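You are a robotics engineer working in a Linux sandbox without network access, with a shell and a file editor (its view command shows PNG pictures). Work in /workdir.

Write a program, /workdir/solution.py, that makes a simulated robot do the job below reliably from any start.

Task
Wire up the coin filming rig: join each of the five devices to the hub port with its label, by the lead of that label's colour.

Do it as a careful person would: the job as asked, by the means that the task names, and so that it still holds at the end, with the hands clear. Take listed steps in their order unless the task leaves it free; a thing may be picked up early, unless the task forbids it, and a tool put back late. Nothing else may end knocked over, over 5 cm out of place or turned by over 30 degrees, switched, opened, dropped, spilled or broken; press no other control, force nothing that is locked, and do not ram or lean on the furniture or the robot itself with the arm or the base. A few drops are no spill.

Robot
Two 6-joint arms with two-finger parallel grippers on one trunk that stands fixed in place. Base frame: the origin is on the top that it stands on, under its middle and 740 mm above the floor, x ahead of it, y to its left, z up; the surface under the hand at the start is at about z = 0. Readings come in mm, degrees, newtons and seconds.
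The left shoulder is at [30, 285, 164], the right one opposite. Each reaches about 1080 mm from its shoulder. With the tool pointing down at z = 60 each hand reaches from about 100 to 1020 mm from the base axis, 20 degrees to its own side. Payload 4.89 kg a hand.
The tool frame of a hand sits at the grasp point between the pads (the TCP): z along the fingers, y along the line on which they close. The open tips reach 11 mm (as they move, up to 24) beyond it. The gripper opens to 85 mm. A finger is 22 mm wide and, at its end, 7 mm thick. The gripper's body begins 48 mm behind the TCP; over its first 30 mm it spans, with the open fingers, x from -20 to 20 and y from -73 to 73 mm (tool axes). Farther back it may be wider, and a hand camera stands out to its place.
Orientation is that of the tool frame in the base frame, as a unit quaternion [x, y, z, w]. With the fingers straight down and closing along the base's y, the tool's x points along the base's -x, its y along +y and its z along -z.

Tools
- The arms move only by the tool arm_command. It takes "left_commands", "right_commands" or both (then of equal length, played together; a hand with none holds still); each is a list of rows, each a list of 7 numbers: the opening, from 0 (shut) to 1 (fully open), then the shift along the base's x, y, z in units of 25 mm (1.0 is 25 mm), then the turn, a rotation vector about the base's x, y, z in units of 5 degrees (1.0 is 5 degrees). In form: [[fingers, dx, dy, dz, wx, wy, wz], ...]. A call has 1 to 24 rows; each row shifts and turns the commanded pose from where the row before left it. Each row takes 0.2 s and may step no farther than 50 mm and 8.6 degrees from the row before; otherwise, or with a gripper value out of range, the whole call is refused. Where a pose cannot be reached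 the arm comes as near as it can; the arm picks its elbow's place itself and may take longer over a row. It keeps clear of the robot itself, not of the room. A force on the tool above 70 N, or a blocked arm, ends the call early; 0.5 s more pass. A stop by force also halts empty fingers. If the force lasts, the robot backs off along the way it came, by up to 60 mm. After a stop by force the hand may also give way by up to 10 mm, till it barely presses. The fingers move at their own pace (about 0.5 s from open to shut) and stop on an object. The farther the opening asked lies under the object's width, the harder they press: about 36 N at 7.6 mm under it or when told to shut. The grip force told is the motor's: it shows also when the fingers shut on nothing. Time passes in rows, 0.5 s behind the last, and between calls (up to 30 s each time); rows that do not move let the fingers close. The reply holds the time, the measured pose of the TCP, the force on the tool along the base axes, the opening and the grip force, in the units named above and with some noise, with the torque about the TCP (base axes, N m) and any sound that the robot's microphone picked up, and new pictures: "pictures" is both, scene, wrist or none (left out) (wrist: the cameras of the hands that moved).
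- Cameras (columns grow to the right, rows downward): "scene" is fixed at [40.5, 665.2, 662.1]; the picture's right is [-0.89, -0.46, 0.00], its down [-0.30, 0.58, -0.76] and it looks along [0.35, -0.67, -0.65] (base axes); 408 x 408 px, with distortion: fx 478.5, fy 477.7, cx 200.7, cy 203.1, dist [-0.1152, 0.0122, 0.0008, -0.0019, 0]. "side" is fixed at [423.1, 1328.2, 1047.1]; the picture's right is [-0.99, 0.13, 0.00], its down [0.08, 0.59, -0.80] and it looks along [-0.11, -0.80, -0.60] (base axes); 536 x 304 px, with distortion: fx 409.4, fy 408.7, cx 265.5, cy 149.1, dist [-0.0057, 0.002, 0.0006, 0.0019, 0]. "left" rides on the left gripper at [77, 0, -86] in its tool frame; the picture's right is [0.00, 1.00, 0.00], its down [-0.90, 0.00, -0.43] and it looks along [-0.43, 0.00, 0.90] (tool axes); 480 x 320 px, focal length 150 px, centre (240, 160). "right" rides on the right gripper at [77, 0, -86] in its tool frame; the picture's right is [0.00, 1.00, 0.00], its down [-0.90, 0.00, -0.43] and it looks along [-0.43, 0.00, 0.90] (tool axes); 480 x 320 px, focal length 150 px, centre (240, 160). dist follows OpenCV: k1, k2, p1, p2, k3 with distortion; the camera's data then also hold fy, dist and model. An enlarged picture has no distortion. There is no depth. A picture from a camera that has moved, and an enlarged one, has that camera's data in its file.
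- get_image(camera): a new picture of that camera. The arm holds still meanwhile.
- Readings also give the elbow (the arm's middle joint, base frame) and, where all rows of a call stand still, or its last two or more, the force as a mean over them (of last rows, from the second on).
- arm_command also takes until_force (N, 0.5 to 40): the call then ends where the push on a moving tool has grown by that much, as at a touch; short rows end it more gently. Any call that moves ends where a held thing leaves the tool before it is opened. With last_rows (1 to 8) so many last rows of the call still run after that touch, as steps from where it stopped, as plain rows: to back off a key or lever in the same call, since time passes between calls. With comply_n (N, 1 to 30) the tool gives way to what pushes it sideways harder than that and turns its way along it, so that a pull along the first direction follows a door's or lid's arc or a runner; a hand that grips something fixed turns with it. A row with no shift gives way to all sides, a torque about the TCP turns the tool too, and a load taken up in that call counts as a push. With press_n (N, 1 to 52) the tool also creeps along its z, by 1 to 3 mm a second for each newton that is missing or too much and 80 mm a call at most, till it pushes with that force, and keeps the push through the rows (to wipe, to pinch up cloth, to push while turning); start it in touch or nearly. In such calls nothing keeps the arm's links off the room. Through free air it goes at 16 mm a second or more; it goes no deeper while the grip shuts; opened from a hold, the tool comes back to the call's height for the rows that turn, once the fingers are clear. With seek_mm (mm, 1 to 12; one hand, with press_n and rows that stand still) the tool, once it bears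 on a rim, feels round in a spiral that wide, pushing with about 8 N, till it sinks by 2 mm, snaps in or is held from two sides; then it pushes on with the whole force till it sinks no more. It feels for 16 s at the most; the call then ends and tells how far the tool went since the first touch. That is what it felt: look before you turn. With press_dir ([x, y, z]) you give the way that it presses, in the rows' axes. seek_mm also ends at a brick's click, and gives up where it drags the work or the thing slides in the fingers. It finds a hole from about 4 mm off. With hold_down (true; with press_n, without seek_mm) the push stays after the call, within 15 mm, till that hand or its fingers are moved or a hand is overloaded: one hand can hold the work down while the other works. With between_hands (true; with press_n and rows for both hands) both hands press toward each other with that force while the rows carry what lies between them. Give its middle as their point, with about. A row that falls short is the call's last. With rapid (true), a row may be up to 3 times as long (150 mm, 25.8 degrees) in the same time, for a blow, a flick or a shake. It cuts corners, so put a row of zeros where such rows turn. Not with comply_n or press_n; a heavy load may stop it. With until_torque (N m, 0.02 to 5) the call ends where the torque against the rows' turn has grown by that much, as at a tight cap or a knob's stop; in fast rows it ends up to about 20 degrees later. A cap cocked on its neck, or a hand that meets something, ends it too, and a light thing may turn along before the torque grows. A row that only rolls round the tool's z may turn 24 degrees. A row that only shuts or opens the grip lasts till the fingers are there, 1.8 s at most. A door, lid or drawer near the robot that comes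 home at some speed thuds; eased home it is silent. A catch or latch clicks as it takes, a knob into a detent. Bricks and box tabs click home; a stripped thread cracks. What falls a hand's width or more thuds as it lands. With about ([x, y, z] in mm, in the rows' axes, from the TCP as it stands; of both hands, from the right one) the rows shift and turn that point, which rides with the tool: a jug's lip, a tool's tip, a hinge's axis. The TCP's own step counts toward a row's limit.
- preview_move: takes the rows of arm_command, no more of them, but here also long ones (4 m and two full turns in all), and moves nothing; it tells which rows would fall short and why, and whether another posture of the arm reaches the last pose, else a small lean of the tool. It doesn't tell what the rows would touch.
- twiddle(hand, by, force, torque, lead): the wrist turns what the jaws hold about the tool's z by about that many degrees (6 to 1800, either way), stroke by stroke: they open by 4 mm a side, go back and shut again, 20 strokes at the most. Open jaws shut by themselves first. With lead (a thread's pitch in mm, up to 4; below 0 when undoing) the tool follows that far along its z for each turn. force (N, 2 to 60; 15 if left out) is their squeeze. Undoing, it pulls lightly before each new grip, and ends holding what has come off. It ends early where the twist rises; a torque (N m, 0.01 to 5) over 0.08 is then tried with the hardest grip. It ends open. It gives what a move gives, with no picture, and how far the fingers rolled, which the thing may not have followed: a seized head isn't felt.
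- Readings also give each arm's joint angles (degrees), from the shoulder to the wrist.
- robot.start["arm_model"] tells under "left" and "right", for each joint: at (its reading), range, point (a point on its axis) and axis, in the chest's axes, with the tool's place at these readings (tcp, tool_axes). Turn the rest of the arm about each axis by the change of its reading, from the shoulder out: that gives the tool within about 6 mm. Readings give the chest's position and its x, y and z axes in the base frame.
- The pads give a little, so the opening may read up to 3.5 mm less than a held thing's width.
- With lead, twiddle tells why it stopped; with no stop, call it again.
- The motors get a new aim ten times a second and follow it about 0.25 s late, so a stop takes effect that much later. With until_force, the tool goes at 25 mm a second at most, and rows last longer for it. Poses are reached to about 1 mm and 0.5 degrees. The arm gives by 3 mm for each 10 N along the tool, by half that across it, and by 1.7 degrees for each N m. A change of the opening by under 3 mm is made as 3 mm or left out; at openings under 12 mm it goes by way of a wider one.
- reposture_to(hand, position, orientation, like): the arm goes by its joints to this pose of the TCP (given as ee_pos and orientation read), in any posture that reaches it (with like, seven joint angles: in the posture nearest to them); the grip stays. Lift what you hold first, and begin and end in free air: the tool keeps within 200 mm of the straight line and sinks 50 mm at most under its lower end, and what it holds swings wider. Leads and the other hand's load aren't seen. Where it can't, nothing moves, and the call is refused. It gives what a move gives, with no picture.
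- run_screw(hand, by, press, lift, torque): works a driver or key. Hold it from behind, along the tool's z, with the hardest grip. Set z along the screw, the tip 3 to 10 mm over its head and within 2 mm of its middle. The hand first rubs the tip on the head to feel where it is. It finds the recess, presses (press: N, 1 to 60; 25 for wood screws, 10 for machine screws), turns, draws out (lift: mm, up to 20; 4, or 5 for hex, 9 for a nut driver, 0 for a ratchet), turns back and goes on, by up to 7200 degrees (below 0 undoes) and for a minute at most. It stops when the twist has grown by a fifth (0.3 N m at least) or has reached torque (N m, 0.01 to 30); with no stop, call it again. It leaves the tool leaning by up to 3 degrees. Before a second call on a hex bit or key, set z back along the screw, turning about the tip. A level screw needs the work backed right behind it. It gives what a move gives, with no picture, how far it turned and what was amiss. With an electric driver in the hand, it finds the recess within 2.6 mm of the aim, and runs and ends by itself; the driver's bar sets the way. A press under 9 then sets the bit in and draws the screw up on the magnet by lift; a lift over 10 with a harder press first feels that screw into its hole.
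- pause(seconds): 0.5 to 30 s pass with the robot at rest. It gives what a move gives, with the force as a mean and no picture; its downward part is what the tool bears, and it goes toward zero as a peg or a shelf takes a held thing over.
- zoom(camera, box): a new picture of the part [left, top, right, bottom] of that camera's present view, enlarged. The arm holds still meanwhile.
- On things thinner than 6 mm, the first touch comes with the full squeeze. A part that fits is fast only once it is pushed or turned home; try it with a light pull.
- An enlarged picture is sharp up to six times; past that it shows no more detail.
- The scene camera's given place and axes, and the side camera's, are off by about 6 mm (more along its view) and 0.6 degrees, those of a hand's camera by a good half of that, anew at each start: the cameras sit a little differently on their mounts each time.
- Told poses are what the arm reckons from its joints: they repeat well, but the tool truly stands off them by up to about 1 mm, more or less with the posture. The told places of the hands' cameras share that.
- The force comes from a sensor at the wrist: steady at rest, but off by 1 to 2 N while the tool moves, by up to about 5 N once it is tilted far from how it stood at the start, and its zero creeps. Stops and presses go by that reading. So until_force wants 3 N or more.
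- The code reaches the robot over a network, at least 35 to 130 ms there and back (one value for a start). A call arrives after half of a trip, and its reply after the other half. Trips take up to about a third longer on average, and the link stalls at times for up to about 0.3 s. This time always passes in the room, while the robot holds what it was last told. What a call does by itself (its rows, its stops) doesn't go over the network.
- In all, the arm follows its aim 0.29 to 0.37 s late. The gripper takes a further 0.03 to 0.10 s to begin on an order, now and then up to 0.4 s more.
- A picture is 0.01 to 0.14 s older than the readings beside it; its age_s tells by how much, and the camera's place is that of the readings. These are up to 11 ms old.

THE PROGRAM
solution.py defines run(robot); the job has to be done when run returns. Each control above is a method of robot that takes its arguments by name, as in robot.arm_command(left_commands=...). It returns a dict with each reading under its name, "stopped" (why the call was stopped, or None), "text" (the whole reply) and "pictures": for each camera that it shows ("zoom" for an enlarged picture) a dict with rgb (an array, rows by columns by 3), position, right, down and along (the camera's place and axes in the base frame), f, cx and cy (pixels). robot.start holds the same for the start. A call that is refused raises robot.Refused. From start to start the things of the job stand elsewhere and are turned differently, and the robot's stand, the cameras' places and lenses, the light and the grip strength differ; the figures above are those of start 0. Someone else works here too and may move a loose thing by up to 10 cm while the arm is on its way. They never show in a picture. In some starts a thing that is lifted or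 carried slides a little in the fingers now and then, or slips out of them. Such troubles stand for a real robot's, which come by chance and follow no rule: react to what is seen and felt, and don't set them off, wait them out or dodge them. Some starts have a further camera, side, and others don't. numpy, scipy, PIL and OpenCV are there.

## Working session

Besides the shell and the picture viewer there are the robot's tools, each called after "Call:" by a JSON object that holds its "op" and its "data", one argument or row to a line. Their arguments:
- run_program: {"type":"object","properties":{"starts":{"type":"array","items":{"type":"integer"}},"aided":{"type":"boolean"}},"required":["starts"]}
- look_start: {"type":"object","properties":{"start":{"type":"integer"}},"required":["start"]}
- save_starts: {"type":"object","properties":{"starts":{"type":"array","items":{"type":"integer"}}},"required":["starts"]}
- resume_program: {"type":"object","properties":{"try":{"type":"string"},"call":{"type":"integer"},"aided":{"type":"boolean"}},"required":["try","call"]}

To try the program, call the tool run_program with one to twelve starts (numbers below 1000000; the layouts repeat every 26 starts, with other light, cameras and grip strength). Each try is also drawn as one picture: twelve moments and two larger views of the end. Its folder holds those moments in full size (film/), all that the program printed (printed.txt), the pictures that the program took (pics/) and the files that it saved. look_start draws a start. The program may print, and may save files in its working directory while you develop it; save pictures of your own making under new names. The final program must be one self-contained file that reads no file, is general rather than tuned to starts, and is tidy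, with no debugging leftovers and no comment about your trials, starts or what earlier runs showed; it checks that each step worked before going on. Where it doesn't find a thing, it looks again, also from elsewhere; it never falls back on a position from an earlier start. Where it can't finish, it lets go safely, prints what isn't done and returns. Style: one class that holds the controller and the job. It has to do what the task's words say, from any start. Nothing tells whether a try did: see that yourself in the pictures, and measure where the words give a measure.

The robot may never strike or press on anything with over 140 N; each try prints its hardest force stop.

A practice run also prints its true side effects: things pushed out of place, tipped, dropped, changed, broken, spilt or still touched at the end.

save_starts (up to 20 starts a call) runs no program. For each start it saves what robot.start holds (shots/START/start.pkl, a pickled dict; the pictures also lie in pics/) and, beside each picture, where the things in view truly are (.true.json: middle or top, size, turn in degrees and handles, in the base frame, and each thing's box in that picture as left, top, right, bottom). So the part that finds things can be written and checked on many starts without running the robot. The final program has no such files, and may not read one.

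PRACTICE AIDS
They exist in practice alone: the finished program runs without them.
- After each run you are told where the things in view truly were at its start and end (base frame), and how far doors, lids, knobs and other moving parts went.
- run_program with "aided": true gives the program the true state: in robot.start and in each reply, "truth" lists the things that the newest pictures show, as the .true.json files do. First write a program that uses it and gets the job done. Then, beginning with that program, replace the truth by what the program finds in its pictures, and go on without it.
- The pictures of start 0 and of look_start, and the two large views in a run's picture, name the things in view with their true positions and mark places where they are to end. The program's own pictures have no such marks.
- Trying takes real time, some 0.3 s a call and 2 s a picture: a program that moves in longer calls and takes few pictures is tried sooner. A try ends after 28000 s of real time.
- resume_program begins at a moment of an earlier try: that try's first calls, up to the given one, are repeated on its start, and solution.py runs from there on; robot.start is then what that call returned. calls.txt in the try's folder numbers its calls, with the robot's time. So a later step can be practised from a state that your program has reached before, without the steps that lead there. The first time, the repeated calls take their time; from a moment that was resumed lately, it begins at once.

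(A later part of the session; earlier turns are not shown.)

```bash
cd /workdir; cat src/c_vision.py
```

```text
    # ------------------------------------------------------------------ pictures

    def zoom(self, hand, middle, width):
        """An enlarged picture of a hand camera; middle and width are in pixels of the whole view."""
        whole = self.robot.start["pictures"][hand]["rgb"].shape[1::-1]
        size = np.array([3, 2]) * int(np.clip(width, whole[0] / 6 + 1, whole[0]) / 3)
        corner = np.clip(np.asarray(middle) - size / 2, 0, whole - size).astype(int)
        reply = self.robot.zoom(camera=hand, box=[*corner.tolist(), *(corner + size).tolist()])
        return self.view(hand, reply["pictures"]["zoom"], self.state[hand + "_ee_pos"])

    def look(self, hand, point, span):
        """An enlarged picture that is about span mm wide at this point."""
        whole = dict(self.robot.start["pictures"][hand])
        tool = Rotation.from_quat(self.state[hand + "_orientation"]).as_matrix()
        whole["right"], whole["down"], whole["along"] = self.mount_axes[hand] @ tool.T
        view = self.view(hand, whole, self.state[hand + "_ee_pos"])
        point = np.asarray(point, float)[:3]
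        return self.zoom(hand, self.project(view, point), span / self.pixel_size(view, point))

    def view(self, hand, picture, tcp):
        """A picture of a hand camera together with where that camera truly was."""
        view = SimpleNamespace(
            hand=hand, tcp=np.array(tcp, float), rgb=picture["rgb"].astype(np.float32),
            told=np.array([picture["right"], picture["down"], picture["along"]], float),
            f=picture["f"], centre=np.array([picture["cx"], picture["cy"]], float))
        return self.mounted(view, self.mount_error[hand])

    def mounted(self, view, error):
        """Place a view's camera, given the shift and turn of the camera on its mount."""
        view.eye = view.tcp + (self.mount_place[view.hand] + error[:3]) @ view.told
        view.axes = Rotation.from_rotvec(error[3:], degrees=True).as_matrix() @ view.told
        return view

    @staticmethod
    def project(view, points):
        ahead = (points - view.eye) @ view.axes.T
        return view.centre + view.f * ahead[..., :2] / np.maximum(ahead[..., 2:], 1.0)

    @staticmethod
    def pixel_size(view, points):
        """Millimetres per pixel at these points."""
        return (points - view.eye) @ view.axes[2] / view.f

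    @staticmethod
    def sample(image, pixels):
        """Interpolated values of a one-channel image; NaN outside it."""
        return ndimage.map_coordinates(image, [pixels[..., 1] - 0.5, pixels[..., 0] - 0.5],
                                       order=1, cval=np.nan)

    def colour_at(self, view, points):
        pixels = self.project(view, points)
        return np.stack([self.sample(view.rgb[..., k], pixels) for k in range(3)], -1)

    def edges(self, image, pixels, normals, reach):
        """The steepest fall of the image along each normal: its pixel and how far it falls."""
        steps = np.arange(-reach - 1.5, reach + 1.6, 0.5)
        profile = self.sample(image, pixels[:, None] + steps[:, None] * normals[:, None])
        fall = ndimage.gaussian_filter1d(profile[:, :-2] - profile[:, 2:], 1.2, axis=1)
        fall = np.where(np.isnan(fall).any(1, keepdims=True), 0.0, fall)
        steps = steps[1:-1]
        peak = 1 + np.argmax((fall * np.exp(-0.5 * (steps / (reach + 1)) ** 2))[:, 1:-1], 1)
        before, top, after = (fall[np.arange(len(peak)), peak + k] for k in (-1, 0, 1))
        between = 0.5 * (before - after) / np.minimum(before - 2 * top + after, -1e-9)
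        offset = steps[peak] + 0.5 * np.clip(between, -1, 1)
        return pixels + offset[:, None] * normals, top

    # ------------------------------------------------------------------ finding ports

    @staticmethod
    def port_outline(offsets):
        """Points on the rims of the plates and labels of a box, and their outward normals."""
        points, normals = [], []
        for offset in offsets:
            for (width, height), rise in ((PLATE, 0), (LABEL, LABEL_RISE)):
                for sign in (-1, 1):
                    for t in np.linspace(3 - width / 2, width / 2 - 3, 10):
                        points.append([0, offset + t, rise + sign * height / 2])
                        normals.append([0, 0, sign])
                    for t in np.linspace(3 - height / 2, height / 2 - 3, 6):
                        points.append([0, offset + sign * width / 2, rise + t])
                        normals.append([0, sign, 0])
        return np.array(points, float), np.array(normals, float)

    def fit_ports(self, view, pose, offsets):
        """Fit a box's pose to the rims of its plates and labels.

        Gives the pose, the share of the rims that was seen, and the edges it rests on.
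        """
        image = np.log(view.rgb.max(2) + 25)
        rim, outward = self.port_outline(offsets)
        pose, height_doubt = np.array(pose, float), 0.02 if view.hand in self.calibrated else 8
        for reach in (2.5, 1.5, 1.0, 0.7):
            pixels = self.project(view, self.place(rim, pose))
            along = self.project(view, self.place(rim + np.cross(outward, [1, 0, 0]), pose))
            normals = (along - pixels)[:, ::-1] * [1, -1]
            out = self.project(view, self.place(rim + outward, pose)) - pixels
            normals *= (np.sign(np.sum(normals * out, 1)) /
                        np.maximum(np.linalg.norm(normals, axis=1), 1e-9))[:, None]
            scale = max(self.pixel_size(view, pose[:3]), 0.1)
            found, fall = self.edges(image, pixels, normals, max(reach / scale, 1.5))
            seen = fall > 0.05
            if seen.sum() < 20:
                return pose, 0.0, None
            edges = (rim[seen], found[seen], normals[seen])

            def misfit(free):
                return np.r_[self.rim_misfit(view, [*free, 0, 0], *edges),
                             (free[2] - PORT_HEIGHT) / height_doubt]

            fit = least_squares(misfit, pose[:4], loss="soft_l1", f_scale=0.4)
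            pose[:4] = fit.x
        close = np.abs(fit.fun[:-1]) < max(0.9, 0.45 / scale)
        return pose, close.sum() / len(rim), tuple(part[close] for part in edges)

    def rim_misfit(self, view, pose, rim, found, normals):
        return np.sum((self.project(view, self.place(rim, pose)) - found) * normals, 1)

    def label_colour(self, view, port):
        """The colour of a port's label, judged against the grey plate under it."""
        spots = np.array([[0, t, z] for t in np.linspace(-12, 12, 9) for z in (-5, -4, 4, 5)])
        label = self.colour_at(view, self.place(spots + [0, 0, LABEL_RISE], port))
        plate = self.colour_at(view, self.place(spots * [1, 1, 1.6], port))
        tint = np.median(np.nan_to_num(label), 0) / (np.median(np.nan_to_num(plate), 0) + 1)
        return self.colour_name(tint)

    @staticmethod
    def colour_name(rgb):
        hue, saturation, _ = cv2.cvtColor(np.float32(rgb)[None, None], cv2.COLOR_RGB2HSV)[0, 0]
        if saturation < 0.28:
            return "white"
        return min(HUES, key=lambda colour: abs((hue - HUES[colour] + 180) % 360 - 180))

    def spot_ports(self, view):
        """All ports in a view, as (quality, colour, pose): a light plate under a label, on black."""
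        image = cv2.GaussianBlur(np.log(view.rgb.max(2) + 25), (0, 0), 0.8)
        spots = np.mgrid[220:520:1.5, -640:640:2.5, PORT_HEIGHT:PORT_HEIGHT + 1].reshape(3, -1).T
        spots = spots[np.isfinite(self.sample(image, self.project(view, spots)))]
        level = [self.sample(image, self.project(view, spots + [0, y, z]))
                 for y, z in ((0, 8), (0, 16), (-14, -15), (14, -15), (0, 30.5))]
        spots = spots[np.minimum(*level[:2]) - np.maximum(np.minimum(*level[2:4]), level[4]) > 0.2]
        rim, outward = self.port_outline([0])
        probes = np.vstack([rim[::2] - 1.8 * outward[::2], rim[::2] + 1.8 * outward[::2]])
        yaws = np.arange(-48, 49, 8)
        scores = np.zeros((len(yaws), len(spots)))
        for score, yaw in zip(scores, yaws):
            values = self.sample(image, self.project(
                view, spots[:, None] + self.place(probes, [0, 0, 0, yaw, 0, 0])))
            step = np.nan_to_num(np.subtract(*np.split(values, 2, axis=1)))
            score[:] = np.clip(step, -0.3, 0.3).mean(1)
        ports = []
        while len(spots) and scores.max() > 0.13:
            turn, best = np.unravel_index(scores.argmax(), scores.shape)
            pose, quality, _ = self.fit_ports(view, [*spots[best], yaws[turn], 0, 0], [0])
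            if quality > 0.7:
                ports.append((quality, self.label_colour(view, pose), pose))
            scores[:, np.linalg.norm(spots - spots[best], axis=1) < 22] = 0
        return ports

    # ------------------------------------------------------------------ finding plugs

    @staticmethod
    def likeness(rgb, colour):
        """An image that is high where a picture shows this colour."""
        red, green, blue = np.moveaxis(rgb, 2, 0)
        if colour == "white":
            return 0.7 * np.log(rgb.min(2) + 25)
        excess = {"red": red - green, "yellow": np.minimum(red, green) - blue,
                  "blue": blue - red, "green": green - np.maximum(red, blue)}[colour]
        return excess / (rgb.max(2) + 25)

    def outline(self, view, colour, pose):
        """Points along the outline of a plug's housing, in the plug's frame, and their normals.

        The points lie on the box that is left of the housing without its rounding.
        """
        width, rounding, _ = PLUGS[colour]
        half = np.array([HOUSING_LENGTH, width, HOUSING_HEIGHT]) / 2 - rounding
        corners = half * (np.indices((2, 2, 2)).reshape(3, -1).T * 2 - 1)
        pixels = self.project(view, self.place(corners, pose))
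        hull = cv2.convexHull(pixels.astype(np.float32), returnPoints=False)[:, 0]
        points, normals = [], []
        for a, b in zip(hull, np.roll(hull, -1)):
            along = pixels[b] - pixels[a]
            length = np.linalg.norm(along) + 1e-9
            count = int(length * self.pixel_size(view, pose[:3]) / 1.2) + 1
            for share in (np.arange(count) + 0.5) / count:
                points.append(corners[a] + share * (corners[b] - corners[a]))
                normals.append([along[1] / length, -along[0] / length])
        points, normals = np.array(points), np.array(normals)
        sleeve = self.place(np.linspace([-13, 0, 0], [-30, 0, 0], 12), pose)
        rims = self.rim_pixels(view, colour, pose, points, normals)
        apart = np.linalg.norm(rims[:, None] - self.project(view, sleeve), axis=2).min(1)
        free = apart * self.pixel_size(view, pose[:3]) > 4.2
        return points[free], normals[free]

    def rim_pixels(self, view, colour, pose, points, normals):
        points = self.place(points, pose)
        rounding = PLUGS[colour][1] / self.pixel_size(view, points)
        return self.project(view, points) + rounding[:, None] * normals

    def fit_plug(self, views, colour, pose, doubt, reaches=(3.0, 2.0, 1.2, 0.8)):
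        """Fit a plug's pose to its outline. Gives the pose and the share of the outline seen.

        doubt tells how far the pose may be off: along, across and over the plug, then in yaw,
        roll and pitch.
        """
        images = [np.maximum(self.likeness(view.rgb, colour), 0) for view in views]
        guess, change = np.array(pose, float), np.zeros(6)

        def changed(change):
            return np.r_[self.place(change[:3] * doubt[:3], guess),
                         guess[3:] + change[3:] * doubt[3:]]

        for reach in reaches:
            pose, edges, total = changed(change), [], 0
            for view, image in zip(views, images):
                points, normals = self.outline(view, colour, pose)
                scale = max(self.pixel_size(view, pose[:3]), 0.1)
                found, fall = self.edges(image, self.rim_pixels(view, colour, pose, points, normals),
                                         normals, max(reach / scale, 1.5))
                seen = fall > 0.02
                edges.append((view, points[seen], normals[seen], found[seen], 0.12 + 0.4 * scale))
                total += len(points)

            def misfit(change):
                pose = changed(change)
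                return np.concatenate([
                    np.sum((self.rim_pixels(view, colour, pose, points, normals) - found) * normals, 1)
                    * self.pixel_size(view, guess[:3]) / noise
                    for view, points, normals, found, noise in edges])

            change = least_squares(lambda free: np.r_[np.arcsinh(misfit(free) / reach), free / reach * 2],
                                   change, xtol=1e-3).x
        return changed(change), np.sum(np.abs(misfit(change)) < 2.5) / max(total, 1)

    def chart(self, views):
        """Where views from one place show each lead on the bench: maps with a cell per mm."""
        cells = np.moveaxis(np.mgrid[0:BENCH[0], -BENCH[1]:BENCH[1], 6:7][..., 0], 0, -1)
        chart = SimpleNamespace(views=views, seen=np.zeros(cells.shape[:2], bool),
                                masks={colour: np.zeros(cells.shape[:2], bool) for colour in COLOURS})
        bare = cells[..., 0] < self.bench[0] + 15
        for name, box in self.boxes.items():
            local = (cells - box[:3]) @ self.axes(box)
            bare &= (local[..., 0] < -1) | (np.abs(local[..., 1]) > BOXES[name][1] + 12)
        for view in views:
            pixels = np.float32(self.project(view, cells) - 0.5)
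            seen = (pixels > 0).all(2) & (pixels < 2 * self.middle(view) - 1).all(2)
            if not seen.any():
                continue
            part = ndimage.find_objects(seen.astype(int))[0]
            seen = seen[part] & bare[part]
            chart.seen[part] |= seen
            flat = cv2.remap(view.rgb, pixels[part], None, cv2.INTER_LINEAR,
                             borderMode=cv2.BORDER_REFLECT)
            flat = cv2.GaussianBlur(flat, (0, 0), 0.7)
            hue, saturation, _ = cv2.split(cv2.cvtColor(flat, cv2.COLOR_RGB2HSV))
            for colour in COLOURS:
                level = self.likeness(flat, colour)
                level -= level.min()
                relief = level - cv2.medianBlur(np.uint8(np.minimum(level * 150, 255)), 71) / 150
                if colour == "white":
                    relief *= saturation < 0.33
                else:
                    relief *= np.abs((hue - HUES[colour] + 180) % 360 - 180) < HUE_SPREAD[colour]
                least = np.maximum(LEAST_RELIEF[colour], 0.45 * cv2.dilate(relief, np.ones((7, 7))))
                chart.masks[colour][part] |= seen & (relief > least)
        return chart

    @staticmethod
    def widened(chart, charts):
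        """A chart with what it doesn't show filled in from others."""
        masks, seen = chart.masks, chart.seen
        for other in charts:
            masks = {colour: mask | (other.masks[colour] & ~seen) for colour, mask in masks.items()}
            seen = seen | other.seen
        return SimpleNamespace(views=chart.views, masks=masks, seen=seen)

    @staticmethod
    def middle(view):
        return np.array(view.rgb.shape[1::-1]) / 2

    @staticmethod
    def lookup(mask, points):
        """The values of a chart's map under these points; 0 off the chart."""
        cells = np.moveaxis(points[..., :2] + [0, BENCH[1]], -1, 0)
        return ndimage.map_coordinates(np.asarray(mask, np.float32), cells, order=1)

    def spot_plugs(self, chart, colour):
        """All plugs of a colour that lie on a chart, as (quality, pose)."""
        width, mask = PLUGS[colour][0], chart.masks[colour]
        depth = ndimage.distance_transform_edt(ndimage.binary_closing(mask, iterations=2))
        cores = np.argwhere((depth > 4) & (depth > cv2.dilate(depth, np.ones((5, 5))) - 1))
        spots = np.c_[cores - [0, BENCH[1]], np.full(len(cores), 6.0)][::2]
        yaws = np.arange(-180, 180, 8)
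        turns = self.axes([[0, 0, 0, yaw, 0, 0] for yaw in yaws])

        def share(image, alongs, acrosses):
            offsets = np.array([[s, t, 0] for s in alongs for t in acrosses], float)
            points = spots[:, None, None] + np.einsum("tij,nj->tni", turns, offsets)
            return self.lookup(image, points).mean(2)

        housing = share(mask, range(-11, 12, 2), np.linspace(1.5 - width / 2, width / 2 - 1.5, 4))
        flanks = share(mask, range(-12, 13, 4), (-width / 2 - 6, width / 2 + 6))
        neck = share(mask, (-21, -25), (-7, 7)) + share(mask, (21, 25), (-7, 7))
        tail, nose = share(mask, range(-28, -16, 2), (0,)), share(mask, range(20, 32, 2), (0,))
        scores = (housing - flanks - 0.3 * neck + 0.4 * (tail - nose)) * (housing > 0.7) * (tail > 0.3)
        plugs = []
        while len(spots) and scores.max() > 0.75:
            best, turn = np.unravel_index(scores.argmax(), scores.shape)
            view = min(chart.views, key=lambda view: np.max(
                np.abs(self.project(view, spots[best]) / self.middle(view) - 1)))
            pose, quality = self.fit_plug([view], colour, [*spots[best], yaws[turn], 0, 0], LYING)
            if quality > 0.45:
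                plugs.append((quality + scores.max(), pose))
            apart = np.abs((spots - spots[best]) @ turns[turn])
            scores[(apart[:, 0] < 26) & (apart[:, 1] < width)] = 0
        return plugs

    def trace(self, chart, colour, plug):
        """Poses every 5 mm along the lead behind a plug, as far as a chart shows it, over small gaps."""
        ridge = cv2.GaussianBlur(np.float32(chart.masks[colour]), (0, 0), 1.5)
        behind = np.outer(np.arange(-2, -50, -2), [1, 0, 0])
        poses = [self.beside(self.shift(*plug[:2], 6, plug[3]), self.shift(-20))]
        while len(poses) < 110:
            turns = [poses[-1] + self.shift(yaw=yaw) for yaw in (0, -4, 4, -9, 9, -15, 15, -22, 22)]
            near, far = np.split(self.lookup(ridge, np.array([self.place(behind, turn) for turn in turns])), 2, 1)
            shares = near.mean(1) if near.mean(1).max() > 0.25 else 0.7 * far.mean(1)
            if shares.max() < 0.25:
                break
            poses.append(self.beside(turns[shares.argmax()], self.shift(-5)))
        return poses
```

```bash
cd /workdir; cat src/d_survey.py; cat src/e_plan.py
```

```text
    # ------------------------------------------------------------------ taking stock

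    def name_ports(self, ports):
        """The poses of the boxes that these ports belong to."""
        def hub_from(colour, pose):
            return self.beside(pose, np.array([0, -self.slots[colour], 0, 0, 0, 0]))

        def neighbours(pose):
            return any(abs(np.linalg.norm(other[:2] - pose[:2]) - PORT_PITCH) < 4 for *_, other in ports)

        on_hub = [(colour, pose) for _, colour, pose in ports if neighbours(pose)]
        if not self.slots and {colour for colour, _ in on_hub} == set(COLOURS):
            order = sorted(COLOURS, key=lambda c: np.median([p[1] for k, p in on_hub if k == c]))
            self.slots = {colour: PORT_PITCH * (k - 2) for k, colour in enumerate(order)}
        boxes = {}
        if self.slots and on_hub:
            boxes["hub"] = np.median([hub_from(*port) for port in on_hub], 0)
        hub = boxes.get("hub", self.boxes.get("hub"))
        for _, colour, pose in sorted(ports, key=lambda port: port[0]):
            if hub is not None and not neighbours(pose) and np.linalg.norm(pose[:2] - hub[:2]) > 110:
                boxes[colour] = pose
        return boxes

    def find_boxes(self):
        """Find the hub and the devices, from farther places where one is missing."""
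        ports = []
        for shift, pitch in ((0, -15), (-50, -8), (50, -8), (-110, -20)):
            self.move_both({hand: [self.home(hand, pitch) + [0, shift * SIDE[hand], 0, 0, 0, 0]]
                            for hand in HANDS})
            for hand in HANDS:
                for y in (-170, 30, 230):
                    view = self.look(hand, [390, self.pose[hand][1] - y * SIDE[hand], 36], 330)
                    ports += self.spot_ports(view)
            self.boxes.update(self.name_ports(ports))
            if len(self.boxes) == len(BOXES):
                break
        if "hub" not in self.boxes:
            raise RuntimeError("the hub is not to be seen")
        self.bench = np.array([
            max(self.place([[BOX_DEPTH, y * BOXES[name][1], 0] for y in (-1, 1)], box)[:, 0].max()
                for name, box in self.boxes.items()) - BOX_DEPTH,
            np.median([box[1] - BOXES[name][2] for name, box in self.boxes.items()])])

    def calibrate(self, hand, rise):
        """Work out how a camera sits on its hand by looking at the hub from several sides."""
        offsets, sightings = list(self.slots.values()), []
        for stand in ([-90, 60, 100, -65, 0, -15], [-120, 0, 150, 0, 0, -15],
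                      [-75, 0, 65, 0, 0, -35], [-90, -60, 100, 65, 0, -15])[::SIDE[hand]]:
            goal = self.beside(self.boxes["hub"], stand + self.shift(z=rise))
            if self.clearance(hand, goal, self.pose[OTHER[hand]])[0] < 5:
                continue
            self.travel(hand, goal)
            view = self.look(hand, self.boxes["hub"][:3] + [0, 0, 10], 215)
            hub = self.name_ports(self.spot_ports(view)).get("hub")
            if hub is not None:
                hub, quality, edges = self.fit_ports(view, hub, offsets)
                if quality > 0.45:
                    sightings.append((view, edges))
                    self.boxes["hub"] = hub
        if len(sightings) < 3:
            return False

        def misfit(free):
            hub = [*free[6:8], PORT_HEIGHT, free[8], 0, 0]
            return np.concatenate([self.rim_misfit(self.mounted(view, free[:6]), hub, *edges)
                                   for view, edges in sightings] + [free[:6] / [4, 4, 6, .1, .1, .1]])

        fit = least_squares(misfit, np.r_[np.zeros(6), self.boxes["hub"][[0, 1, 3]]], loss="soft_l1")
        if np.std(fit.fun) > 0.8:
            return False
        self.mount_error[hand] = fit.x[:6]
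        self.calibrated.add(hand)
        self.boxes["hub"] = np.array([*fit.x[6:8], PORT_HEIGHT, fit.x[8], 0, 0])
        return True

    def look_round(self, hand):
        """A chart of the bench as a hand sees it from where it is."""
        return self.chart([self.zoom(hand, (column, row), 180)
                           for column in (160, 320) for row in (60, 140)])

    def port(self, colour, name):
        box = self.shift(*self.boxes[name][:2], PORT_HEIGHT, self.boxes[name][3])
        return self.beside(box, self.shift(y=self.slots[colour] if name == "hub" else 0))

    def seat(self, colour, name):
        """The pose of a plug that is home in a port."""
        return self.beside(self.port(colour, name), self.shift(-HOUSING_LENGTH / 2))

    def to_rail(self, colour, name):
        """How far a port can be pushed back before its box stands against the rail behind the row."""
        return max(self.bench[0] - self.port(colour, name)[0], 0)

    def free_ports(self, colour):
        """The boxes whose port of this colour is still empty, from right to left."""
        names = [name for name in (colour, "hub") if name in self.boxes and (colour, name) not in self.filled]
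        return sorted(names, key=lambda name: self.boxes[name][1])

    def go_home(self):
        for hand in sorted(HANDS, key=lambda hand: self.pose[hand][2]):
            self.travel(hand, self.home(hand))

    def look_from_elsewhere(self, hand):
        """A chart of the bench from a place picked at random."""
        places = self.home(hand) + self.random.normal(0, [50, 140, 0, 20, 0, 5], (30, 6))
        self.travel(hand, self.roomiest(hand, places))
        chart = self.look_round(hand)
        self.travel(hand, self.home(hand))
        return chart

    def seats_seen(self, chart, colour):
        """Where on a chart the plugs of a colour show that are in their ports."""
        eye = chart.views[0].eye
        seats = [self.seat(*port) for port in self.filled if port[0] == colour]
        return [np.r_[eye + (seat[:3] - eye) * (eye[2] - 6) / (eye[2] - seat[2]), seat[3:]] for seat in seats]

    @staticmethod
    def unlikeness(pose, other):
        """How far apart two poses are, with a half turn counting as 90 mm."""
        return np.linalg.norm(pose[:2] - other[:2]) + abs((pose[3] - other[3] + 180) % 360 - 180) / 2

    def loose_plugs(self, charts):
        """The plugs that these charts show lying on the bench: the likeliest, one for each free port."""
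        found = [SimpleNamespace(colour=colour, pose=pose, quality=quality, chart=self.widened(chart, charts))
                 for chart in charts for colour in filter(self.free_ports, COLOURS)
                 for quality, pose in self.spot_plugs(chart, colour)
                 if all(self.unlikeness(pose, seat) > 26 for seat in self.seats_seen(chart, colour))]
        plugs = []
        for plug in sorted(found, key=lambda plug: np.linalg.norm(plug.pose[:3] - plug.chart.views[0].eye) / 500
                           - plug.quality + 0.25 * self.misses_near(plug.colour, plug.pose)):
            alike = [other for other in plugs if other.colour == plug.colour]
            if (len(alike) < len(self.free_ports(plug.colour))
                    and all(np.linalg.norm(plug.pose[:3] - other.pose[:3]) > 14 for other in alike)):
                plugs.append(plug)
        return plugs

    def loose_ends(self, charts):
        """Where the leads that are still to be plugged in pass out of sight, as plugs of no quality."""
        ends = []
        for colour in filter(self.free_ports, COLOURS):
            chart = self.widened(max(charts, key=lambda chart: chart.masks[colour].sum()), charts)
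            cells = np.argwhere(chart.masks[colour]) - [0, BENCH[1]]
            if len(cells) == 0:
                continue
            lead = max((self.trace(chart, colour, self.shift(*cell, 6, self.random.uniform(0, 360)))
                        for cell in self.random.choice(cells, 200)), key=len)
            poses = []
            for _ in range(2):
                poses.append(lead[-1] + self.shift(yaw=180))
                lead = self.trace(chart, colour, poses[-1])
            for seat in self.seats_seen(chart, colour):
                poses = [max(poses, key=lambda pose: self.unlikeness(pose, seat))]
            ends += [SimpleNamespace(colour=colour, pose=pose, quality=0, chart=chart) for pose in poses]
        return ends

    def inspect(self):
        """Look which ports hold a plug, and which of these plugs are not home."""
        self.find_boxes()
        top = np.mgrid[-11:4:2, -3:4:2, 6:7].reshape(3, -1).T
        for name, box in self.boxes.items():
            slots = self.slots if name == "hub" else {name: 0}
            view = self.look(HANDS[int(box[1] < 0)], box, 215)
            pose, quality, _ = self.fit_ports(view, box, slots.values())
            if quality > 0.6:
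                self.boxes[name] = pose
            for colour in slots:
                port, seat, likeness = (colour, name), self.seat(colour, name), self.likeness(view.rgb, colour)
                relief = self.sample(likeness, self.project(view, self.place(top, seat))) - np.median(likeness)
                share = np.mean(relief > LEAST_RELIEF[colour])
                plug, outline = self.fit_plug([view], colour, seat, SEATED)
                depth, _, _, skew, _, _ = self.offset(seat, plug)
                self.note("inspect", *port, quality, share, -depth, skew, outline)
                play = 0.9 if colour == "white" or port in self.pressed else 0.45
                if share < (0.35 if port in self.filled else 0.8) or (outline < 0.55 and depth > 2):
                    self.filled.discard(port)
                    self.ajar.discard(port)
                elif port not in self.filled or (quality > 0.6 and (depth < -play or abs(skew) > 4.5)):
                    self.filled.add(port)
                    self.ajar.add(port)
                elif quality > 0.6:
                    self.ajar.discard(port)
        self.heard, self.in_doubt = "", False

    # ------------------------------------------------------------------ choosing what to do

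    def taken(self, plug):
        """A map of where leads lie, without this plug and the lead just behind it.

        Plugs in their ports count double, since they stand higher.
        """
        own = np.zeros(plug.chart.seen.shape, np.uint8)
        spine = np.array([self.place([x, 0, 0], plug.pose) for x in (20, -13)]
                         + [pose[:3] for pose in plug.lead[:44]])
        cells = np.int32(spine[:, 1::-1] + [BENCH[1], 0])
        cv2.polylines(own, [cells[:2]], False, 1, PLUGS[plug.colour][0] + 9)
        cv2.polylines(own, [cells[1:]], False, 1, 13)
        own = own.astype(bool) & plug.chart.masks[plug.colour]
        taken = np.float32(np.any(list(plug.chart.masks.values()), 0) & ~own)
        for port in self.filled:
            stub = self.place([[0, 0, 0], [-60, 0, 0]], self.port(*port))
            cv2.polylines(taken, [np.int32(stub[:, 1::-1] + [BENCH[1], 0])], False, 2, 20)
        return taken

    def crowding(self, plug, pose, width):
        """The share of the room that the fingers need around a pose which leads take up."""
        half = width / 2 + FINGER_GAP + 11
        room = np.mgrid[-16:17:2, -half:half + 1, 0:1].reshape(3, -1).T
        return self.lookup(plug.taken, self.place(room, pose)).mean()

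    def destination(self, plug, plugs):
        """The box for a plug, such that its lead ends up in a plain bend."""
        names = self.free_ports(plug.colour)
        mates = [other for other in plugs if other.colour == plug.colour and other is not plug
                 and bool(other.quality) == bool(plug.quality)]
        if len(names) == 1 or not mates:
            return min(names, key=lambda name: np.linalg.norm(self.boxes[name][:2] - plug.pose[:2]))
        left = self.axes(plug.pose)[:, 1] + self.axes(mates[0].pose)[:, 1] + [0, 0.3, 0]
        return names[int(left @ (plug.pose - mates[0].pose)[:3] > 0)]

    def anchor(self, colour):
        """The port in which one end of a lead already sits, or None."""
        return next((self.port(*port) for port in self.filled if port[0] == colour), None)

    def unwound(self, plug):
        """A plug's pose with its yaw counted so that turning it to its port leaves no loop."""
        anchor = self.anchor(plug.colour)
        middle = 0 if anchor is None else 70 * np.sign(self.port(plug.colour, plug.name)[1] - anchor[1])
        return plug.pose + self.shift(yaw=360 * np.round((middle - plug.pose[3]) / 360))

    def grasps(self, width, yaws=(0,), rolls=(0,), pitches=PITCHES):
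        """Poses of a hand in the frame of a plug or a lead, with the fingertips just off the bench."""
        grasps = np.array([self.shift(-3 * (width > CORD), 0, 0, yaw, roll, pitch)
                           for yaw in yaws for roll in rolls for pitch in pitches])
        grasps[:, 2] = self.lowest(width, grasps) - HOUSING_HEIGHT / 2
        return grasps

    @staticmethod
    def lowest(width, poses):
        """The least height of hand poses at which the open fingers keep off the bench."""
        tilts = np.abs(np.sin(np.radians(poses[..., 4:])))
        return tilts @ [width / 2 + FINGER_GAP + 6, 11] + (1.5 if width > CORD else 0.9)

    def rooms(self, hand, frames, grasps, touching=None, slid=0.0):
        """The clearance of an arm, by parking place of the other hand, frame and grasp."""
        poses = self.beside(np.asarray(frames)[..., None, :], grasps)
        rooms = self.clearance(hand, poses.reshape(-1, 6), self.parking(OTHER[hand]), touching, slid)
        return rooms.reshape(-1, *poses.shape[:-1])

    def strain(self, hand, frames, grasps, touching=None):
        """How cramped an arm is, by parking place of the other hand, frame and grasp."""
        rooms = self.rooms(hand, frames, grasps, touching)
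        return np.where(rooms < LEAST_ROOM, np.inf, np.maximum(MARGIN - rooms, 0))

    def hold_costs(self, poses, width, grasps):
        """The cost of taking something up, by hand, parking place, its pose and the grasp."""
        poses = np.atleast_2d(poses)
        awkward = np.abs(grasps[:, 3:] - [0, 0, -15 * (width > CORD)]) @ [0.02, 1.0, 0.3]
        costs = np.array([self.strain(hand, [poses, poses + self.shift(z=45)], grasps).max(1)
                          - SIDE[hand] * poses[:, 1:2] / 100 for hand in HANDS])
        return costs + awkward + 2 * np.arange(costs.shape[1])[:, None, None]

    def port_costs(self, plug):
        """The cost of holding a plug at its port, by hand, parking place, its one pose and the grasp.

        The push may slide the box back to the rail, so the arm should have room to follow it.
        """
        width, _, tip = PLUGS[plug.colour]
        seat, grasps = self.seat(plug.colour, plug.name), self.grasps(width)
        slid = self.to_rail(plug.colour, plug.name) + 4
        frames = self.beside(seat, [self.shift(), self.shift(-tip - 5), self.shift(-tip - 5, 0, 30)])
        costs = []
        for hand in HANDS:
            last_room = self.rooms(hand, self.beside(seat, [self.shift(slid)]), grasps, plug.name, slid)
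            costs.append(self.strain(hand, frames, grasps, plug.name).max(1, keepdims=True)
                         + np.clip(3 * (LEAST_ROOM + 2 - last_room), 0, 35) - SIDE[hand] * seat[1] / 100)
        return np.array(costs)

    def plug_costs(self, plug, poses):
        """The cost of taking a plug straight to its port, by hand, parking place, pose and grasp."""
        width = PLUGS[plug.colour][0]
        return self.port_costs(plug) + self.hold_costs(poses, width, self.grasps(width))

    def cheapest(self, action, plug, costs, grasps, pose, width, goal):
        """The cheapest step from a pose to a goal for which the arm also has its ways, or None."""
        best = costs.min(2)
        for side, rank in sorted(np.argwhere(best < np.inf), key=lambda index: best[tuple(index)])[:5]:
            hand, grasp = HANDS[side], grasps[costs[side, rank].argmin()]
            home, (rest, park) = self.home(hand), self.parking(OTHER[hand])[[0, rank]]
            lifted, arrived = self.beside([pose + self.shift(z=45), goal], grasp)
            trips = ((hand, lifted, arrived, park, CEILING), (hand, home, lifted, park, 400),
                     (hand, arrived, home, park, 400), (OTHER[hand], rest, park, home, 400))
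            if all(self.route(*trip, LEAST_ROOM, 3) for trip in trips):
                return SimpleNamespace(action=action, colour=plug.colour, name=plug.name, pose=pose, width=width,
                                       goal=goal, hand=hand, park=park, grasp=grasp, held=None)
        return None

    def plug_step(self, plug):
        """A step that takes a plug straight to its port, or None."""
        width, _, tip = PLUGS[plug.colour]
        goal = self.beside(self.seat(plug.colour, plug.name), self.shift(-tip - 5, 0, 30))
        return self.cheapest(self.plug_in, plug, plug.costs, self.grasps(width), plug.pose, width, goal)

    def press_step(self, colour, name):
        """A step that presses home a plug which stands out of its port, or None."""
        plug, width = SimpleNamespace(colour=colour, name=name), PLUGS[colour][0]
        pose, grasps = self.beside(self.seat(colour, name), self.shift(-3)), self.grasps(width)
        costs = self.port_costs(plug)[:, :, 0] + 0.3 * np.abs(grasps[:, 5] + 15)
        return self.cheapest(self.press_again, plug, costs, grasps, pose, width, pose + self.shift(z=45))

    def is_slack(self, colour, start, goal, length):
        """Whether a point that has this much lead to its plugged end may go from start to goal."""
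        anchor = self.anchor(colour)
        return anchor is None or (np.linalg.norm(goal[:2] - anchor[:2])
                                  < max(np.linalg.norm(start[:2] - anchor[:2]), 0.7 * length))

    def handles(self, plug, most_crowding):
        """Where a plug can be moved by: its housing, and straight stretches of its lead."""
        stretch = np.outer(range(-10, 11, 2), [1, 0, 0])
        spots = [(0, plug.pose, PLUGS[plug.colour][0])] if plug.quality else []
        spots += [(20 + 5 * index, plug.lead[index], CORD) for index in range(4, min(len(plug.lead), 70), 3)
                  if self.lookup(plug.chart.masks[plug.colour], self.place(stretch, plug.lead[index])).mean() > 0.7]
        for along, pose, width in spots:
            crowding, misses = self.crowding(plug, pose, width), self.misses_near(plug.colour, pose)
            if crowding + 0.05 * misses > most_crowding:
                continue
            grasps = self.grasps(width, (0, 180, -180), (0, -8, 8) if width > CORD else (0,), HANDLE_PITCHES)
            costs = self.hold_costs(pose, width, grasps)[:, :, 0]
            costs += 150 * crowding + 25 * misses + 0.2 * max(along - 220, 0)
            if costs.min() < np.inf:
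                yield SimpleNamespace(along=along, pose=pose, width=width, grasps=grasps, costs=costs)

    def shift_step(self, plug, most_crowding):
        """A step that brings a plug to where it lies free and can go to its port, or None.

        Held near, a plug goes along with the hand and turns as its lead swings. Held far
        behind, it only follows a pull.
        """
        moves = np.array([[far * np.cos(way), far * np.sin(way)] for way in np.radians(range(0, 360, 30))
                          for far in (60, 90, 125, 165, 210)])
        ahead, aside = moves.T
        offsets = np.c_[moves, 0 * ahead, np.clip(0.4 * aside, -70, 70), 0 * moves]
        goals = self.beside(plug.pose, offsets)
        doubts = [self.shift(12, 0, 0, 20), self.shift(-12, 12, 0, -20), self.shift(0, -12)]
        landings = np.concatenate([goals + doubt for doubt in doubts])
        hopeless = 50 + 0.1 * np.linalg.norm(goals[:, :2] - [self.bench[0] - 130, 0], axis=1)
        worth = self.plug_costs(plug, landings).min((0, 1, 3)).reshape(len(doubts), -1)
        worth = np.minimum(worth, hopeless).mean(0)
        worth += [200 * self.crowding(plug, goal, PLUGS[plug.colour][0] + 14) for goal in goals]
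        worth += 0.04 * np.hypot(ahead, aside) + self.random.uniform(0, 2, len(goals))
        worth[self.lookup(plug.chart.seen, goals) < 1] = np.inf
        options = []
        for handle in self.handles(plug, most_crowding):
            loose = min(handle.along / 140, 1)
            costs = worth + handle.costs.min() + 4 * loose + (1 - loose) * 0.12 * np.maximum(-ahead, 0)
            costs += max(loose, (handle.along / 140) ** 2) * (0.15 * np.abs(aside) + 0.4 * np.maximum(ahead, 0))
            frame = plug.pose + self.shift(yaw=loose * (handle.pose[3] - plug.pose[3]))
            moved = self.beside(frame, offsets * [1, 1, 1, 1 - loose, 1, 1])
            options += [(cost, handle, goal) for cost, goal
                        in zip(costs, self.beside(moved, self.offset(frame, handle.pose)))
                        if cost < np.inf and self.is_slack(plug.colour, handle.pose, goal, LEAD - handle.along)]
        for _, handle, goal in sorted(options, key=lambda option: option[0])[:60]:
            costs = np.maximum(handle.costs, self.hold_costs(goal, handle.width, handle.grasps)[:, :, 0])
            step = self.cheapest(self.lay_aside, plug, costs, handle.grasps, handle.pose, handle.width,
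                                 goal + self.shift(z=25))
            if step:
                return step
        return None

    def misses_near(self, colour, pose, reach=15):
        """How often a lead has been gone for at about this place without ending in a port."""
        return sum(colour == other and np.linalg.norm(place[:2] - pose[:2]) < reach for other, place in self.misses)

    def would_cover(self, plug, plugs):
        """In how many ways a lead would come to lie over other plugs: with this end in, and with both."""
        seat = self.seat(plug.colour, plug.name)
        line = self.way([seat, self.beside(seat, self.shift(-55)), plug.lead[:30][-1]], 10)
        span = [self.port(plug.colour, name)[1] for name in (plug.colour, "hub") if name in self.boxes]
        others = [other for other in plugs if other is not plug and other.quality]
        return (any(cdist(line[:, :2], [other.pose[:2]]).min() < 34 for other in others)
                + any(other.pose[0] > seat[0] - 100 and min(span) - 20 < other.pose[1] < max(span) + 20
                      for other in others if other.colour != plug.colour))

    def would_trap(self, plug):
        """Whether another loose lead lies against a box where this plug's lead is to go in."""
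        foot = np.mgrid[-8:0, -50:51, 0:1].reshape(3, -1).T
        return any(self.lookup(plug.chart.masks[colour], self.place(foot, self.port(plug.colour, name))).sum() > 100
                   for name in self.free_ports(plug.colour)
                   for colour in filter(self.free_ports, COLOURS) if colour != plug.colour)

    def choose(self, plugs):
        """The next step. A lead that is begun goes first, then the farthest, so that none gets buried."""
        tasks = []
        for plug in plugs:
            plug.name = self.destination(plug, plugs)
            plug.pose = self.unwound(plug)
            plug.lead = self.trace(plug.chart, plug.colour, plug.pose)
            plug.taken, plug.costs = self.taken(plug), self.plug_costs(plug, plug.pose)[:, :, 0]
            rank = (1500 * len(self.free_ports(plug.colour)) - 3 * np.mean(plug.lead[:40], 0)[0]
                    + 450 * self.would_cover(plug, plugs) + 300 * max(1.8 - plug.quality, 0)
                    + 1400 * self.would_trap(plug) + 100 * self.misses_near(plug.colour, plug.pose, np.inf))
            hindrance = (2500 * self.crowding(plug, plug.pose, PLUGS[plug.colour][0])
                         + 300 * self.misses_near(plug.colour, plug.pose) + 12 * max(plug.costs.min() - 20, 0))
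            tasks += [(rank + 400, self.shift_step, plug, 0.08), (rank + 1000, self.shift_step, plug, np.inf)]
            if plug.quality and hindrance < np.inf:
                tasks.append((rank + hindrance, self.plug_step, plug))
        for _, plan, plug, *limits in sorted(tasks, key=lambda task: task[0]):
            step = plan(plug, *limits)
            self.note("plan", plan.__name__, plug.colour, plug.name, plug.pose[[0, 1, 3]].round(), plug.quality, self.crowding(plug, plug.pose, PLUGS[plug.colour][0]), step and (step.width, step.hand, step.grasp[3:], step.park[:2], step.pose[[0, 1, 3]].round(), step.goal[[0, 1, 3]].round()))
            if step:
                return step
        return None
```

```bash
cd /workdir; cat mk.sh; ls src tmp runs | head -250; cat tmp/final.py; cat tmp/off.py; cat tmp/x9.py; cat tmp/x8.py
```

```text
cat src/[a-y]_*.py tmp/dev.py tmp/$1.py > solution.py; python3 -m py_compile solution.py
runs:
002_start1
004_start0
005_start0
006_start0
007_start0
008_start0
008_start1
008_start16
008_start20
008_start24
008_start5
009_start0
009_start1
009_start10
009_start11
009_start2
009_start3
009_start4
009_start5
009_start6
009_start7
009_start8
009_start9
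010_start0
010_start26
010_start52
010_start78
011_start0
012_start0
013_start0
014_start0
015_start0
016_start0
016_start11
017_start0
018_start0
019_start0
019_start11
020_start0
021_start0
022_start17
023_start0
023_start1
023_start11
023_start6
024_start0
024_start26
024_start52
024_start78
025_start1
025_start11
025_start17
025_start2
025_start3
025_start4
025_start5
025_start7
026_start2
027_start2
028_start1
028_start10
028_start12
028_start13
028_start14
028_start15
028_start18
028_start2
028_start3
028_start7
028_start8
028_start9
029_start1
030_start1
030_start14
030_start16
030_start19
030_start20
030_start21
030_start22
030_start23
030_start24
030_start25
030_start4
030_start9
031_start19
032_start19
033_start25
034_start104
034_start106
034_start109
034_start110
034_start111
034_start114
034_start115
034_start119
034_start120
034_start121
034_start124
034_start127
035_start120
036_start120
037_start260
037_start261
037_start262
037_start263
037_start264
037_start265
037_start266
037_start267
037_start268
037_start269
037_start270
037_start271
038_start260
038_start270
039_start1
039_start260
039_start4
040_start272
040_start273
040_start274
040_start275
040_start276
040_start277
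040_start279
040_start286
040_start288
040_start290
040_start292
040_start296
041_start288
042_start312
042_start313
042_start314
042_start315
042_start316
042_start317
042_start318
042_start319
042_start320
042_start321
042_start322
042_start323
044_start105
044_start27
044_start324
044_start325
044_start326
044_start327
044_start328
044_start329
044_start330
044_start331
044_start53
044_start79
045_start332
045_start333
045_start334
045_start335
045_start336
045_start337
045_start340
045_start342
045_start345
045_start348
045_start349
045_start350
046_start350

src:
a_head.py
b_geom.py
b_move.py
c_vision.py
d_survey.py
e_plan.py
f_work.py

tmp:
R.npy
R.pkl
ba.pkl
ba.py
ba2.py
ba3.py
base.py
dev.py
ed.py
fails.py
final.py
final_v1.py
final_v2.py
final_v3.py
geo.py
last.py
lay.py
m1.png
m2.png
mont.py
mounts.pkl
n.sh
near.py
obs.pkl
off.py
p.py
pl.py
ports.py
seq.py
sh.py
spot.py
src_v1
src_v2
src_v3
src_v4
src_v5
src_v6
src_v7
st.py
steps.py
t.py
t1.py
t10.py
t11.py
t12.py
t13.py
t14.py
t15.py
t16.py
t17.py
t18.py
t19.py
t2.py
t20.py
t21.py
t3.py
t4.py
t5.py
t9.py
tops.py
tr.py
truth.txt
vis.py
x1.py
x10.py
x2.py
x3.py
x4.py
x5.py
x6.py
import glob,re
s=''.join(open(f).read() for f in sorted(glob.glob('/workdir/src/[a-y]_*.py')))
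s=''.join(l for l in s.splitlines(True) if 'self.note(' not in l)
s=re.sub(r'\n{3,}(    )',r'\n\n\1',s).rstrip()+'\n\n\ndef run(robot):\n    Wiring(robot).work()\n'
open('/workdir/solution.py','w').write(s)
import sys,pickle,json,glob,types,time; sys.path.insert(0,'tmp')
import numpy as np, cv2
from mont import mont
from tr import truth
np.set_printoptions(suppress=True,precision=2,linewidth=200)
S=types.ModuleType('S'); exec(''.join(open(f).read() for f in sorted(glob.glob('src/[a-y]_*.py'))),S.__dict__)
def rig(s):
    st=pickle.load(open(f'shots/{s}/start.pkl','rb'))
    return S.Wiring(types.SimpleNamespace(start=st))
def load(run):
    st=pickle.load(open(glob.glob(f'runs/{run}*/dev.pkl')[0] if '/' not in str(run) else run,'rb'))
    w=rig(0); vars(w).update(st); w.note=print
    V=[]
    for d in st['log']:
        v=types.SimpleNamespace(**d); v.rgb=v.rgb.astype(np.float32); V.append(w.mounted(v,w.mount_error[v.hand]))
    return w,V
def bgr(v): return v.rgb[:,:,::-1].astype(np.uint8).copy()
def wire(w,v,im,lo,hi,pose,col=(0,255,255)):
    c=np.array([[x,y,z] for x in(lo[0],hi[0]) for y in(lo[1],hi[1]) for z in(lo[2],hi[2])],float)
    P=w.place(c,pose)
    if ((P-v.eye)@v.axes[2]).min()<20: return
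    uv=w.project(v,P)
    for a in range(8):
        for b in(1,2,4):
            if not a&b: cv2.line(im,tuple(np.int32(uv[a])),tuple(np.int32(uv[a|b])),col,1)
def run(robot):
    w = resumed(robot, '030_start1'); w.t0 = time.time()
    w.filled = {(c, n) for c in COLOURS for n in (c, 'hub')}; w.ajar = set(); w.misses = []; w.pressed = []; w.idle = 0
    w.heard = ''; w.random = np.random.default_rng(0)
    w.opening = {h: w.state[h + '_opening'] for h in HANDS}
    j = __import__('json')
    for h in HANDS:
        s = pickle.load(open('/workdir/shots/313/start.pkl', 'rb'))
    robot.start['pictures'] = s['pictures']
    fresh = Wiring(SimpleNamespace(start=s)); w.mount_place, w.mount_axes, w.mount_error = fresh.mount_place, fresh.mount_axes, fresh.mount_error
    w.calibrated = set()
    try:
        w.go_home(); w.prepare(); w.in_doubt = True
        for _ in range(10):
            w.idle += 1
            if not w.attempt(w.advance): w.clear_hands()
            if w.idle >= (4 if w.undone() or w.in_doubt else 1): break
        w.clear_hands(); w.note('filled', 10 - len(w.undone()))
    finally: w.save()
def run(robot):
    w = resumed(robot, '040_start288'); w.t0 = time.time()
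    w.filled -= {('green', 'hub')}; w.ajar = set(); w.misses = []; w.pressed = []; w.idle = 0; w.in_doubt = True
    w.opening = {h: w.state[h + '_opening'] for h in HANDS}
    try:
        for _ in range(6):
            w.idle += 1
            if not w.attempt(w.advance): w.clear_hands()
            if w.idle >= (4 if w.undone() or w.in_doubt else 1): break
        w.clear_hands(); w.note('filled', 10 - len(w.undone()))
    finally: w.save()
```

```bash
cd /workdir; cat tmp/dev.py; cat tmp/x4.py; cat tmp/x10.py; cat tmp/ed.py; cat tmp/mont.py; cat tmp/t15.py; cat tmp/last.py; cat tmp/n.sh; cp -r src tmp/src_v8; nproc; ls runs/044_start324 runs/045_start337 | head -40
```

```text
import pickle, time
np.set_printoptions(suppress=True, precision=2, linewidth=200)
class Dev(Wiring):
    def __init__(s, robot):
        s.log = []; s.t0 = time.time()
        super().__init__(robot)
    def note(s, *a):
        with open('notes.txt', 'a') as f:
            print(f"[{s.state['clock']:.0f}]", *[round(float(x), 2) if isinstance(x, (float, np.floating)) else x for x in a], file=f)
        pass
    def zoom(s, hand, middle, width):
        v = super().zoom(hand, middle, width)
        import sys
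        f = sys._getframe(1); tag = f.f_code.co_name
        while tag in ('look', '<listcomp>'): f = f.f_back; tag = f.f_code.co_name
        d = dict(vars(v)); d['rgb'] = d['rgb'].astype(np.uint8)
        d.update(tag=tag, clock=s.state['clock'], pose=s.measured(hand), opening=s.state[hand + '_opening'])
        s.log.append(d); v.n = len(s.log) - 1
        return v
    def save(s):
        st = {k: v for k, v in vars(s).items() if k not in ('robot', 'state')}
        pickle.dump(st, open('dev.pkl', 'wb'))
    def show(s, hand, tag=''):
        r = s.state
        extra = {k: r[k] for k in r if not k.startswith(('left_', 'right_', 'chest')) and k not in ('clock', 'stopped', 'text', 'pictures', 'truth') and 'allow' not in k}
        s.note(tag, s.measured(hand), 'F', r[hand + '_wrist_force'], r[hand + '_opening'], r['stopped'], extra)
def resumed(robot, run):
    import glob
    st = pickle.load(open(glob.glob(f'/workdir/runs/{run}*/dev.pkl')[0], 'rb'))
    state = robot.start
    w = Dev.__new__(Dev); vars(w).update(st); w.robot = robot; w.state = state; w.log = []
    state['pictures'] = pickle.load(open('/workdir/shots/0/start.pkl', 'rb'))['pictures']
    w.pose = {h: w.measured(h, w.pose[h][3]) for h in HANDS}
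    return w
def rows_for(w, way, opening=.4):
    tcp, axes = w.tool(way)
    turns = Rotation.from_matrix(axes[1:] @ axes[:-1].transpose(0, 2, 1))
    return np.c_[np.full(len(way) - 1, opening), np.diff(tcp, axis=0) / 25, turns.as_rotvec(degrees=True) / 5].tolist()
def print(*a, **k):
    import builtins
    if 'file' in k: builtins.print(*a, **k)
    else: builtins.print(str(a[0])[9:45].replace('the ', '') if str(a[0]).startswith('Setback') else ' '.join(map(str, a)), end='; ')
def run(robot):
    w = Dev(robot)
    try: w.work()
    finally: w.save(); print('real', round(time.time() - w.t0))
def run(robot):
    import builtins
    builtins.print(robot.start['text'][:2500])
    pickle.dump({k: v for k, v in robot.start.items() if k != 'pictures'}, open('state.pkl', 'wb'))
import glob
def _find(a):
    fs=[f for f in sorted(glob.glob('/workdir/src/*.py')) if a in open(f).read()]
    if len(fs)!=1 or open(fs[0]).read().count(a)!=1: print('!! FAILED',len(fs),repr(a[:70])); return None
    return fs[0]
def sub(a,b):
    f=_find(a)
    if f: s=open(f).read(); open(f,'w').write(s.replace(a,b))
def between(a,b,new):
    f=_find(a)
    if f:
        s=open(f).read(); i=s.index(a)
        if b and b not in s[i:]: print('!! FAILED end',b); return
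        j=s.index(b,i) if b else len(s); open(f,'w').write(s[:i]+new+s[j:])
import cv2, numpy as np, sys
def mont(files, out, cols, scale=1.0, labels=None):
    ims=[cv2.imread(f) if isinstance(f,str) else f for f in files]
    ims=[cv2.resize(i,None,fx=scale,fy=scale,interpolation=cv2.INTER_CUBIC if scale>1 else cv2.INTER_AREA) for i in ims]
    h=max(i.shape[0] for i in ims); w=max(i.shape[1] for i in ims)
    rows=(len(ims)+cols-1)//cols
    M=np.zeros((rows*h,cols*w,3),np.uint8)
    for k,i in enumerate(ims):
        r,c=divmod(k,cols); M[r*h:r*h+i.shape[0],c*w:c*w+i.shape[1]]=i
        if labels: cv2.putText(M,str(labels[k]),(c*w+3,r*h+14),0,0.5,(0,255,255),1)
    cv2.imwrite(out,M)
if __name__=='__main__':
    mont(sys.argv[4:],sys.argv[1],int(sys.argv[2]),float(sys.argv[3]),[f.split('/')[-1] for f in sys.argv[4:]])
import sys; sys.path.insert(0,'tmp')
from off import *
w,V=load(f'runs/{sys.argv[1]}/dev.pkl'); a,b=map(float,sys.argv[2:4])
vs=[v for v in V if a<v.clock<b and v.tag in('measure_plug','ends_in_hand','measure_port','measure_lead')][:12]
mont([bgr(v) for v in vs],'tmp/m1.png',4,.62,[f'{v.clock:.0f} {v.tag}' for v in vs])
import glob,json,re,cv2,sys,numpy as np
# last.py run:x:y ... : sharpest late picture of a place
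out=[]
for a in sys.argv[1:]:
    run,x,y=a.split(':'); P=np.array([float(x),float(y),26]); d=f'runs/{run}/pics/'
    fs=sorted(glob.glob(d+'*_zoom.png'),key=lambda f:int(re.findall(r'(\d+)_zoom',f)[0]))[-6:]
    best=None
    for f in fs:
        j=json.load(open(f[:-3]+'json')); p=P-j['position']; im=cv2.imread(f)
        z=p@j['along']; u=j['cx']+j['f']*(p@j['right'])/z; v=j['cy']+j['f']*(p@j['down'])/z
        e=abs(u-im.shape[1]/2)+abs(v-im.shape[0]/2)
        if z>0 and (best is None or e<best[0]): best=(e,im,u,v,60*j['f']/z)
    e,im,u,v,r=best; s=420/(2*r)
    im=cv2.warpAffine(im,np.float32([[s,0,210-s*u],[0,s,210-s*v]]),(420,420),flags=cv2.INTER_CUBIC); cv2.putText(im,a,(5,20),0,.6,(0,255,0),2); out.append(im)
while len(out)%3: out.append(0*out[0])
cv2.imwrite('tmp/m1.png',np.vstack([np.hstack(out[k:k+3]) for k in range(0,len(out),3)]))
# n.sh RUNDIR [all] : condensed notes
f() { sed 's/array//g; s/stopped in row \([0-9]*\) ([a-z ]*): /r\1 /; s/the force on the tool changed.*/F/; s/  */ /g; s/np.float64//g; s/(\[/[/g; s/\])/]/g; s/\. / /g; s/\.\]/]/g; s/\.,/,/g; s/\[ /[/g; s/plan //; s/_step//; s/.\(left\|right\).,/\1/; s/,//g' runs/$1/notes.txt | cut -c1-150; }
if [ -n "$2" ]; then f $1; else f $1 | grep -vE "loose|\] plug \[|slip|\] port|pushed.*snap|inspect"; fi
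2
runs/044_start324:
calls.txt
dev.pkl
film
film.png
notes.txt
pics
printed.txt
solution.py

runs/045_start337:
calls.txt
film
film.png
pics
printed.txt
solution.py
```

```bash
cd /workdir; python3 tmp/mont.py tmp/m1.png 2 1.5 runs/042_start313/pics/148_zoom.png runs/045_start337/pics/239_zoom.png; grep -n "zoom" runs/045_start337/calls.txt | sed -n 1,400p | awk 'NR>=225 && NR<=250' | cut -c1-160; wc -l runs/045_start337/calls.txt
```

```text
444:444 614.3 s zoom
446:446 616.9 s zoom
451:451 623.3 s zoom
455:455 634.7 s zoom
456:456 634.9 s zoom
468:468 663.3 s zoom
469:469 663.4 s zoom
470:470 663.5 s zoom
471:471 663.6 s zoom
472:472 664.2 s zoom
473:473 664.3 s zoom
474:474 664.4 s zoom
475:475 664.5 s zoom
478:478 672.6 s zoom
480:480 675.1 s zoom
485:485 681.8 s zoom
489:489 693.6 s zoom
490:490 693.7 s zoom
500:500 720.3 s zoom
501:501 720.5 s zoom
502:502 720.7 s zoom
503:503 721.0 s zoom
504:504 721.2 s zoom
505:505 721.5 s zoom
506:506 721.8 s zoom
507:507 722.2 s zoom
513 runs/045_start337/calls.txt
```

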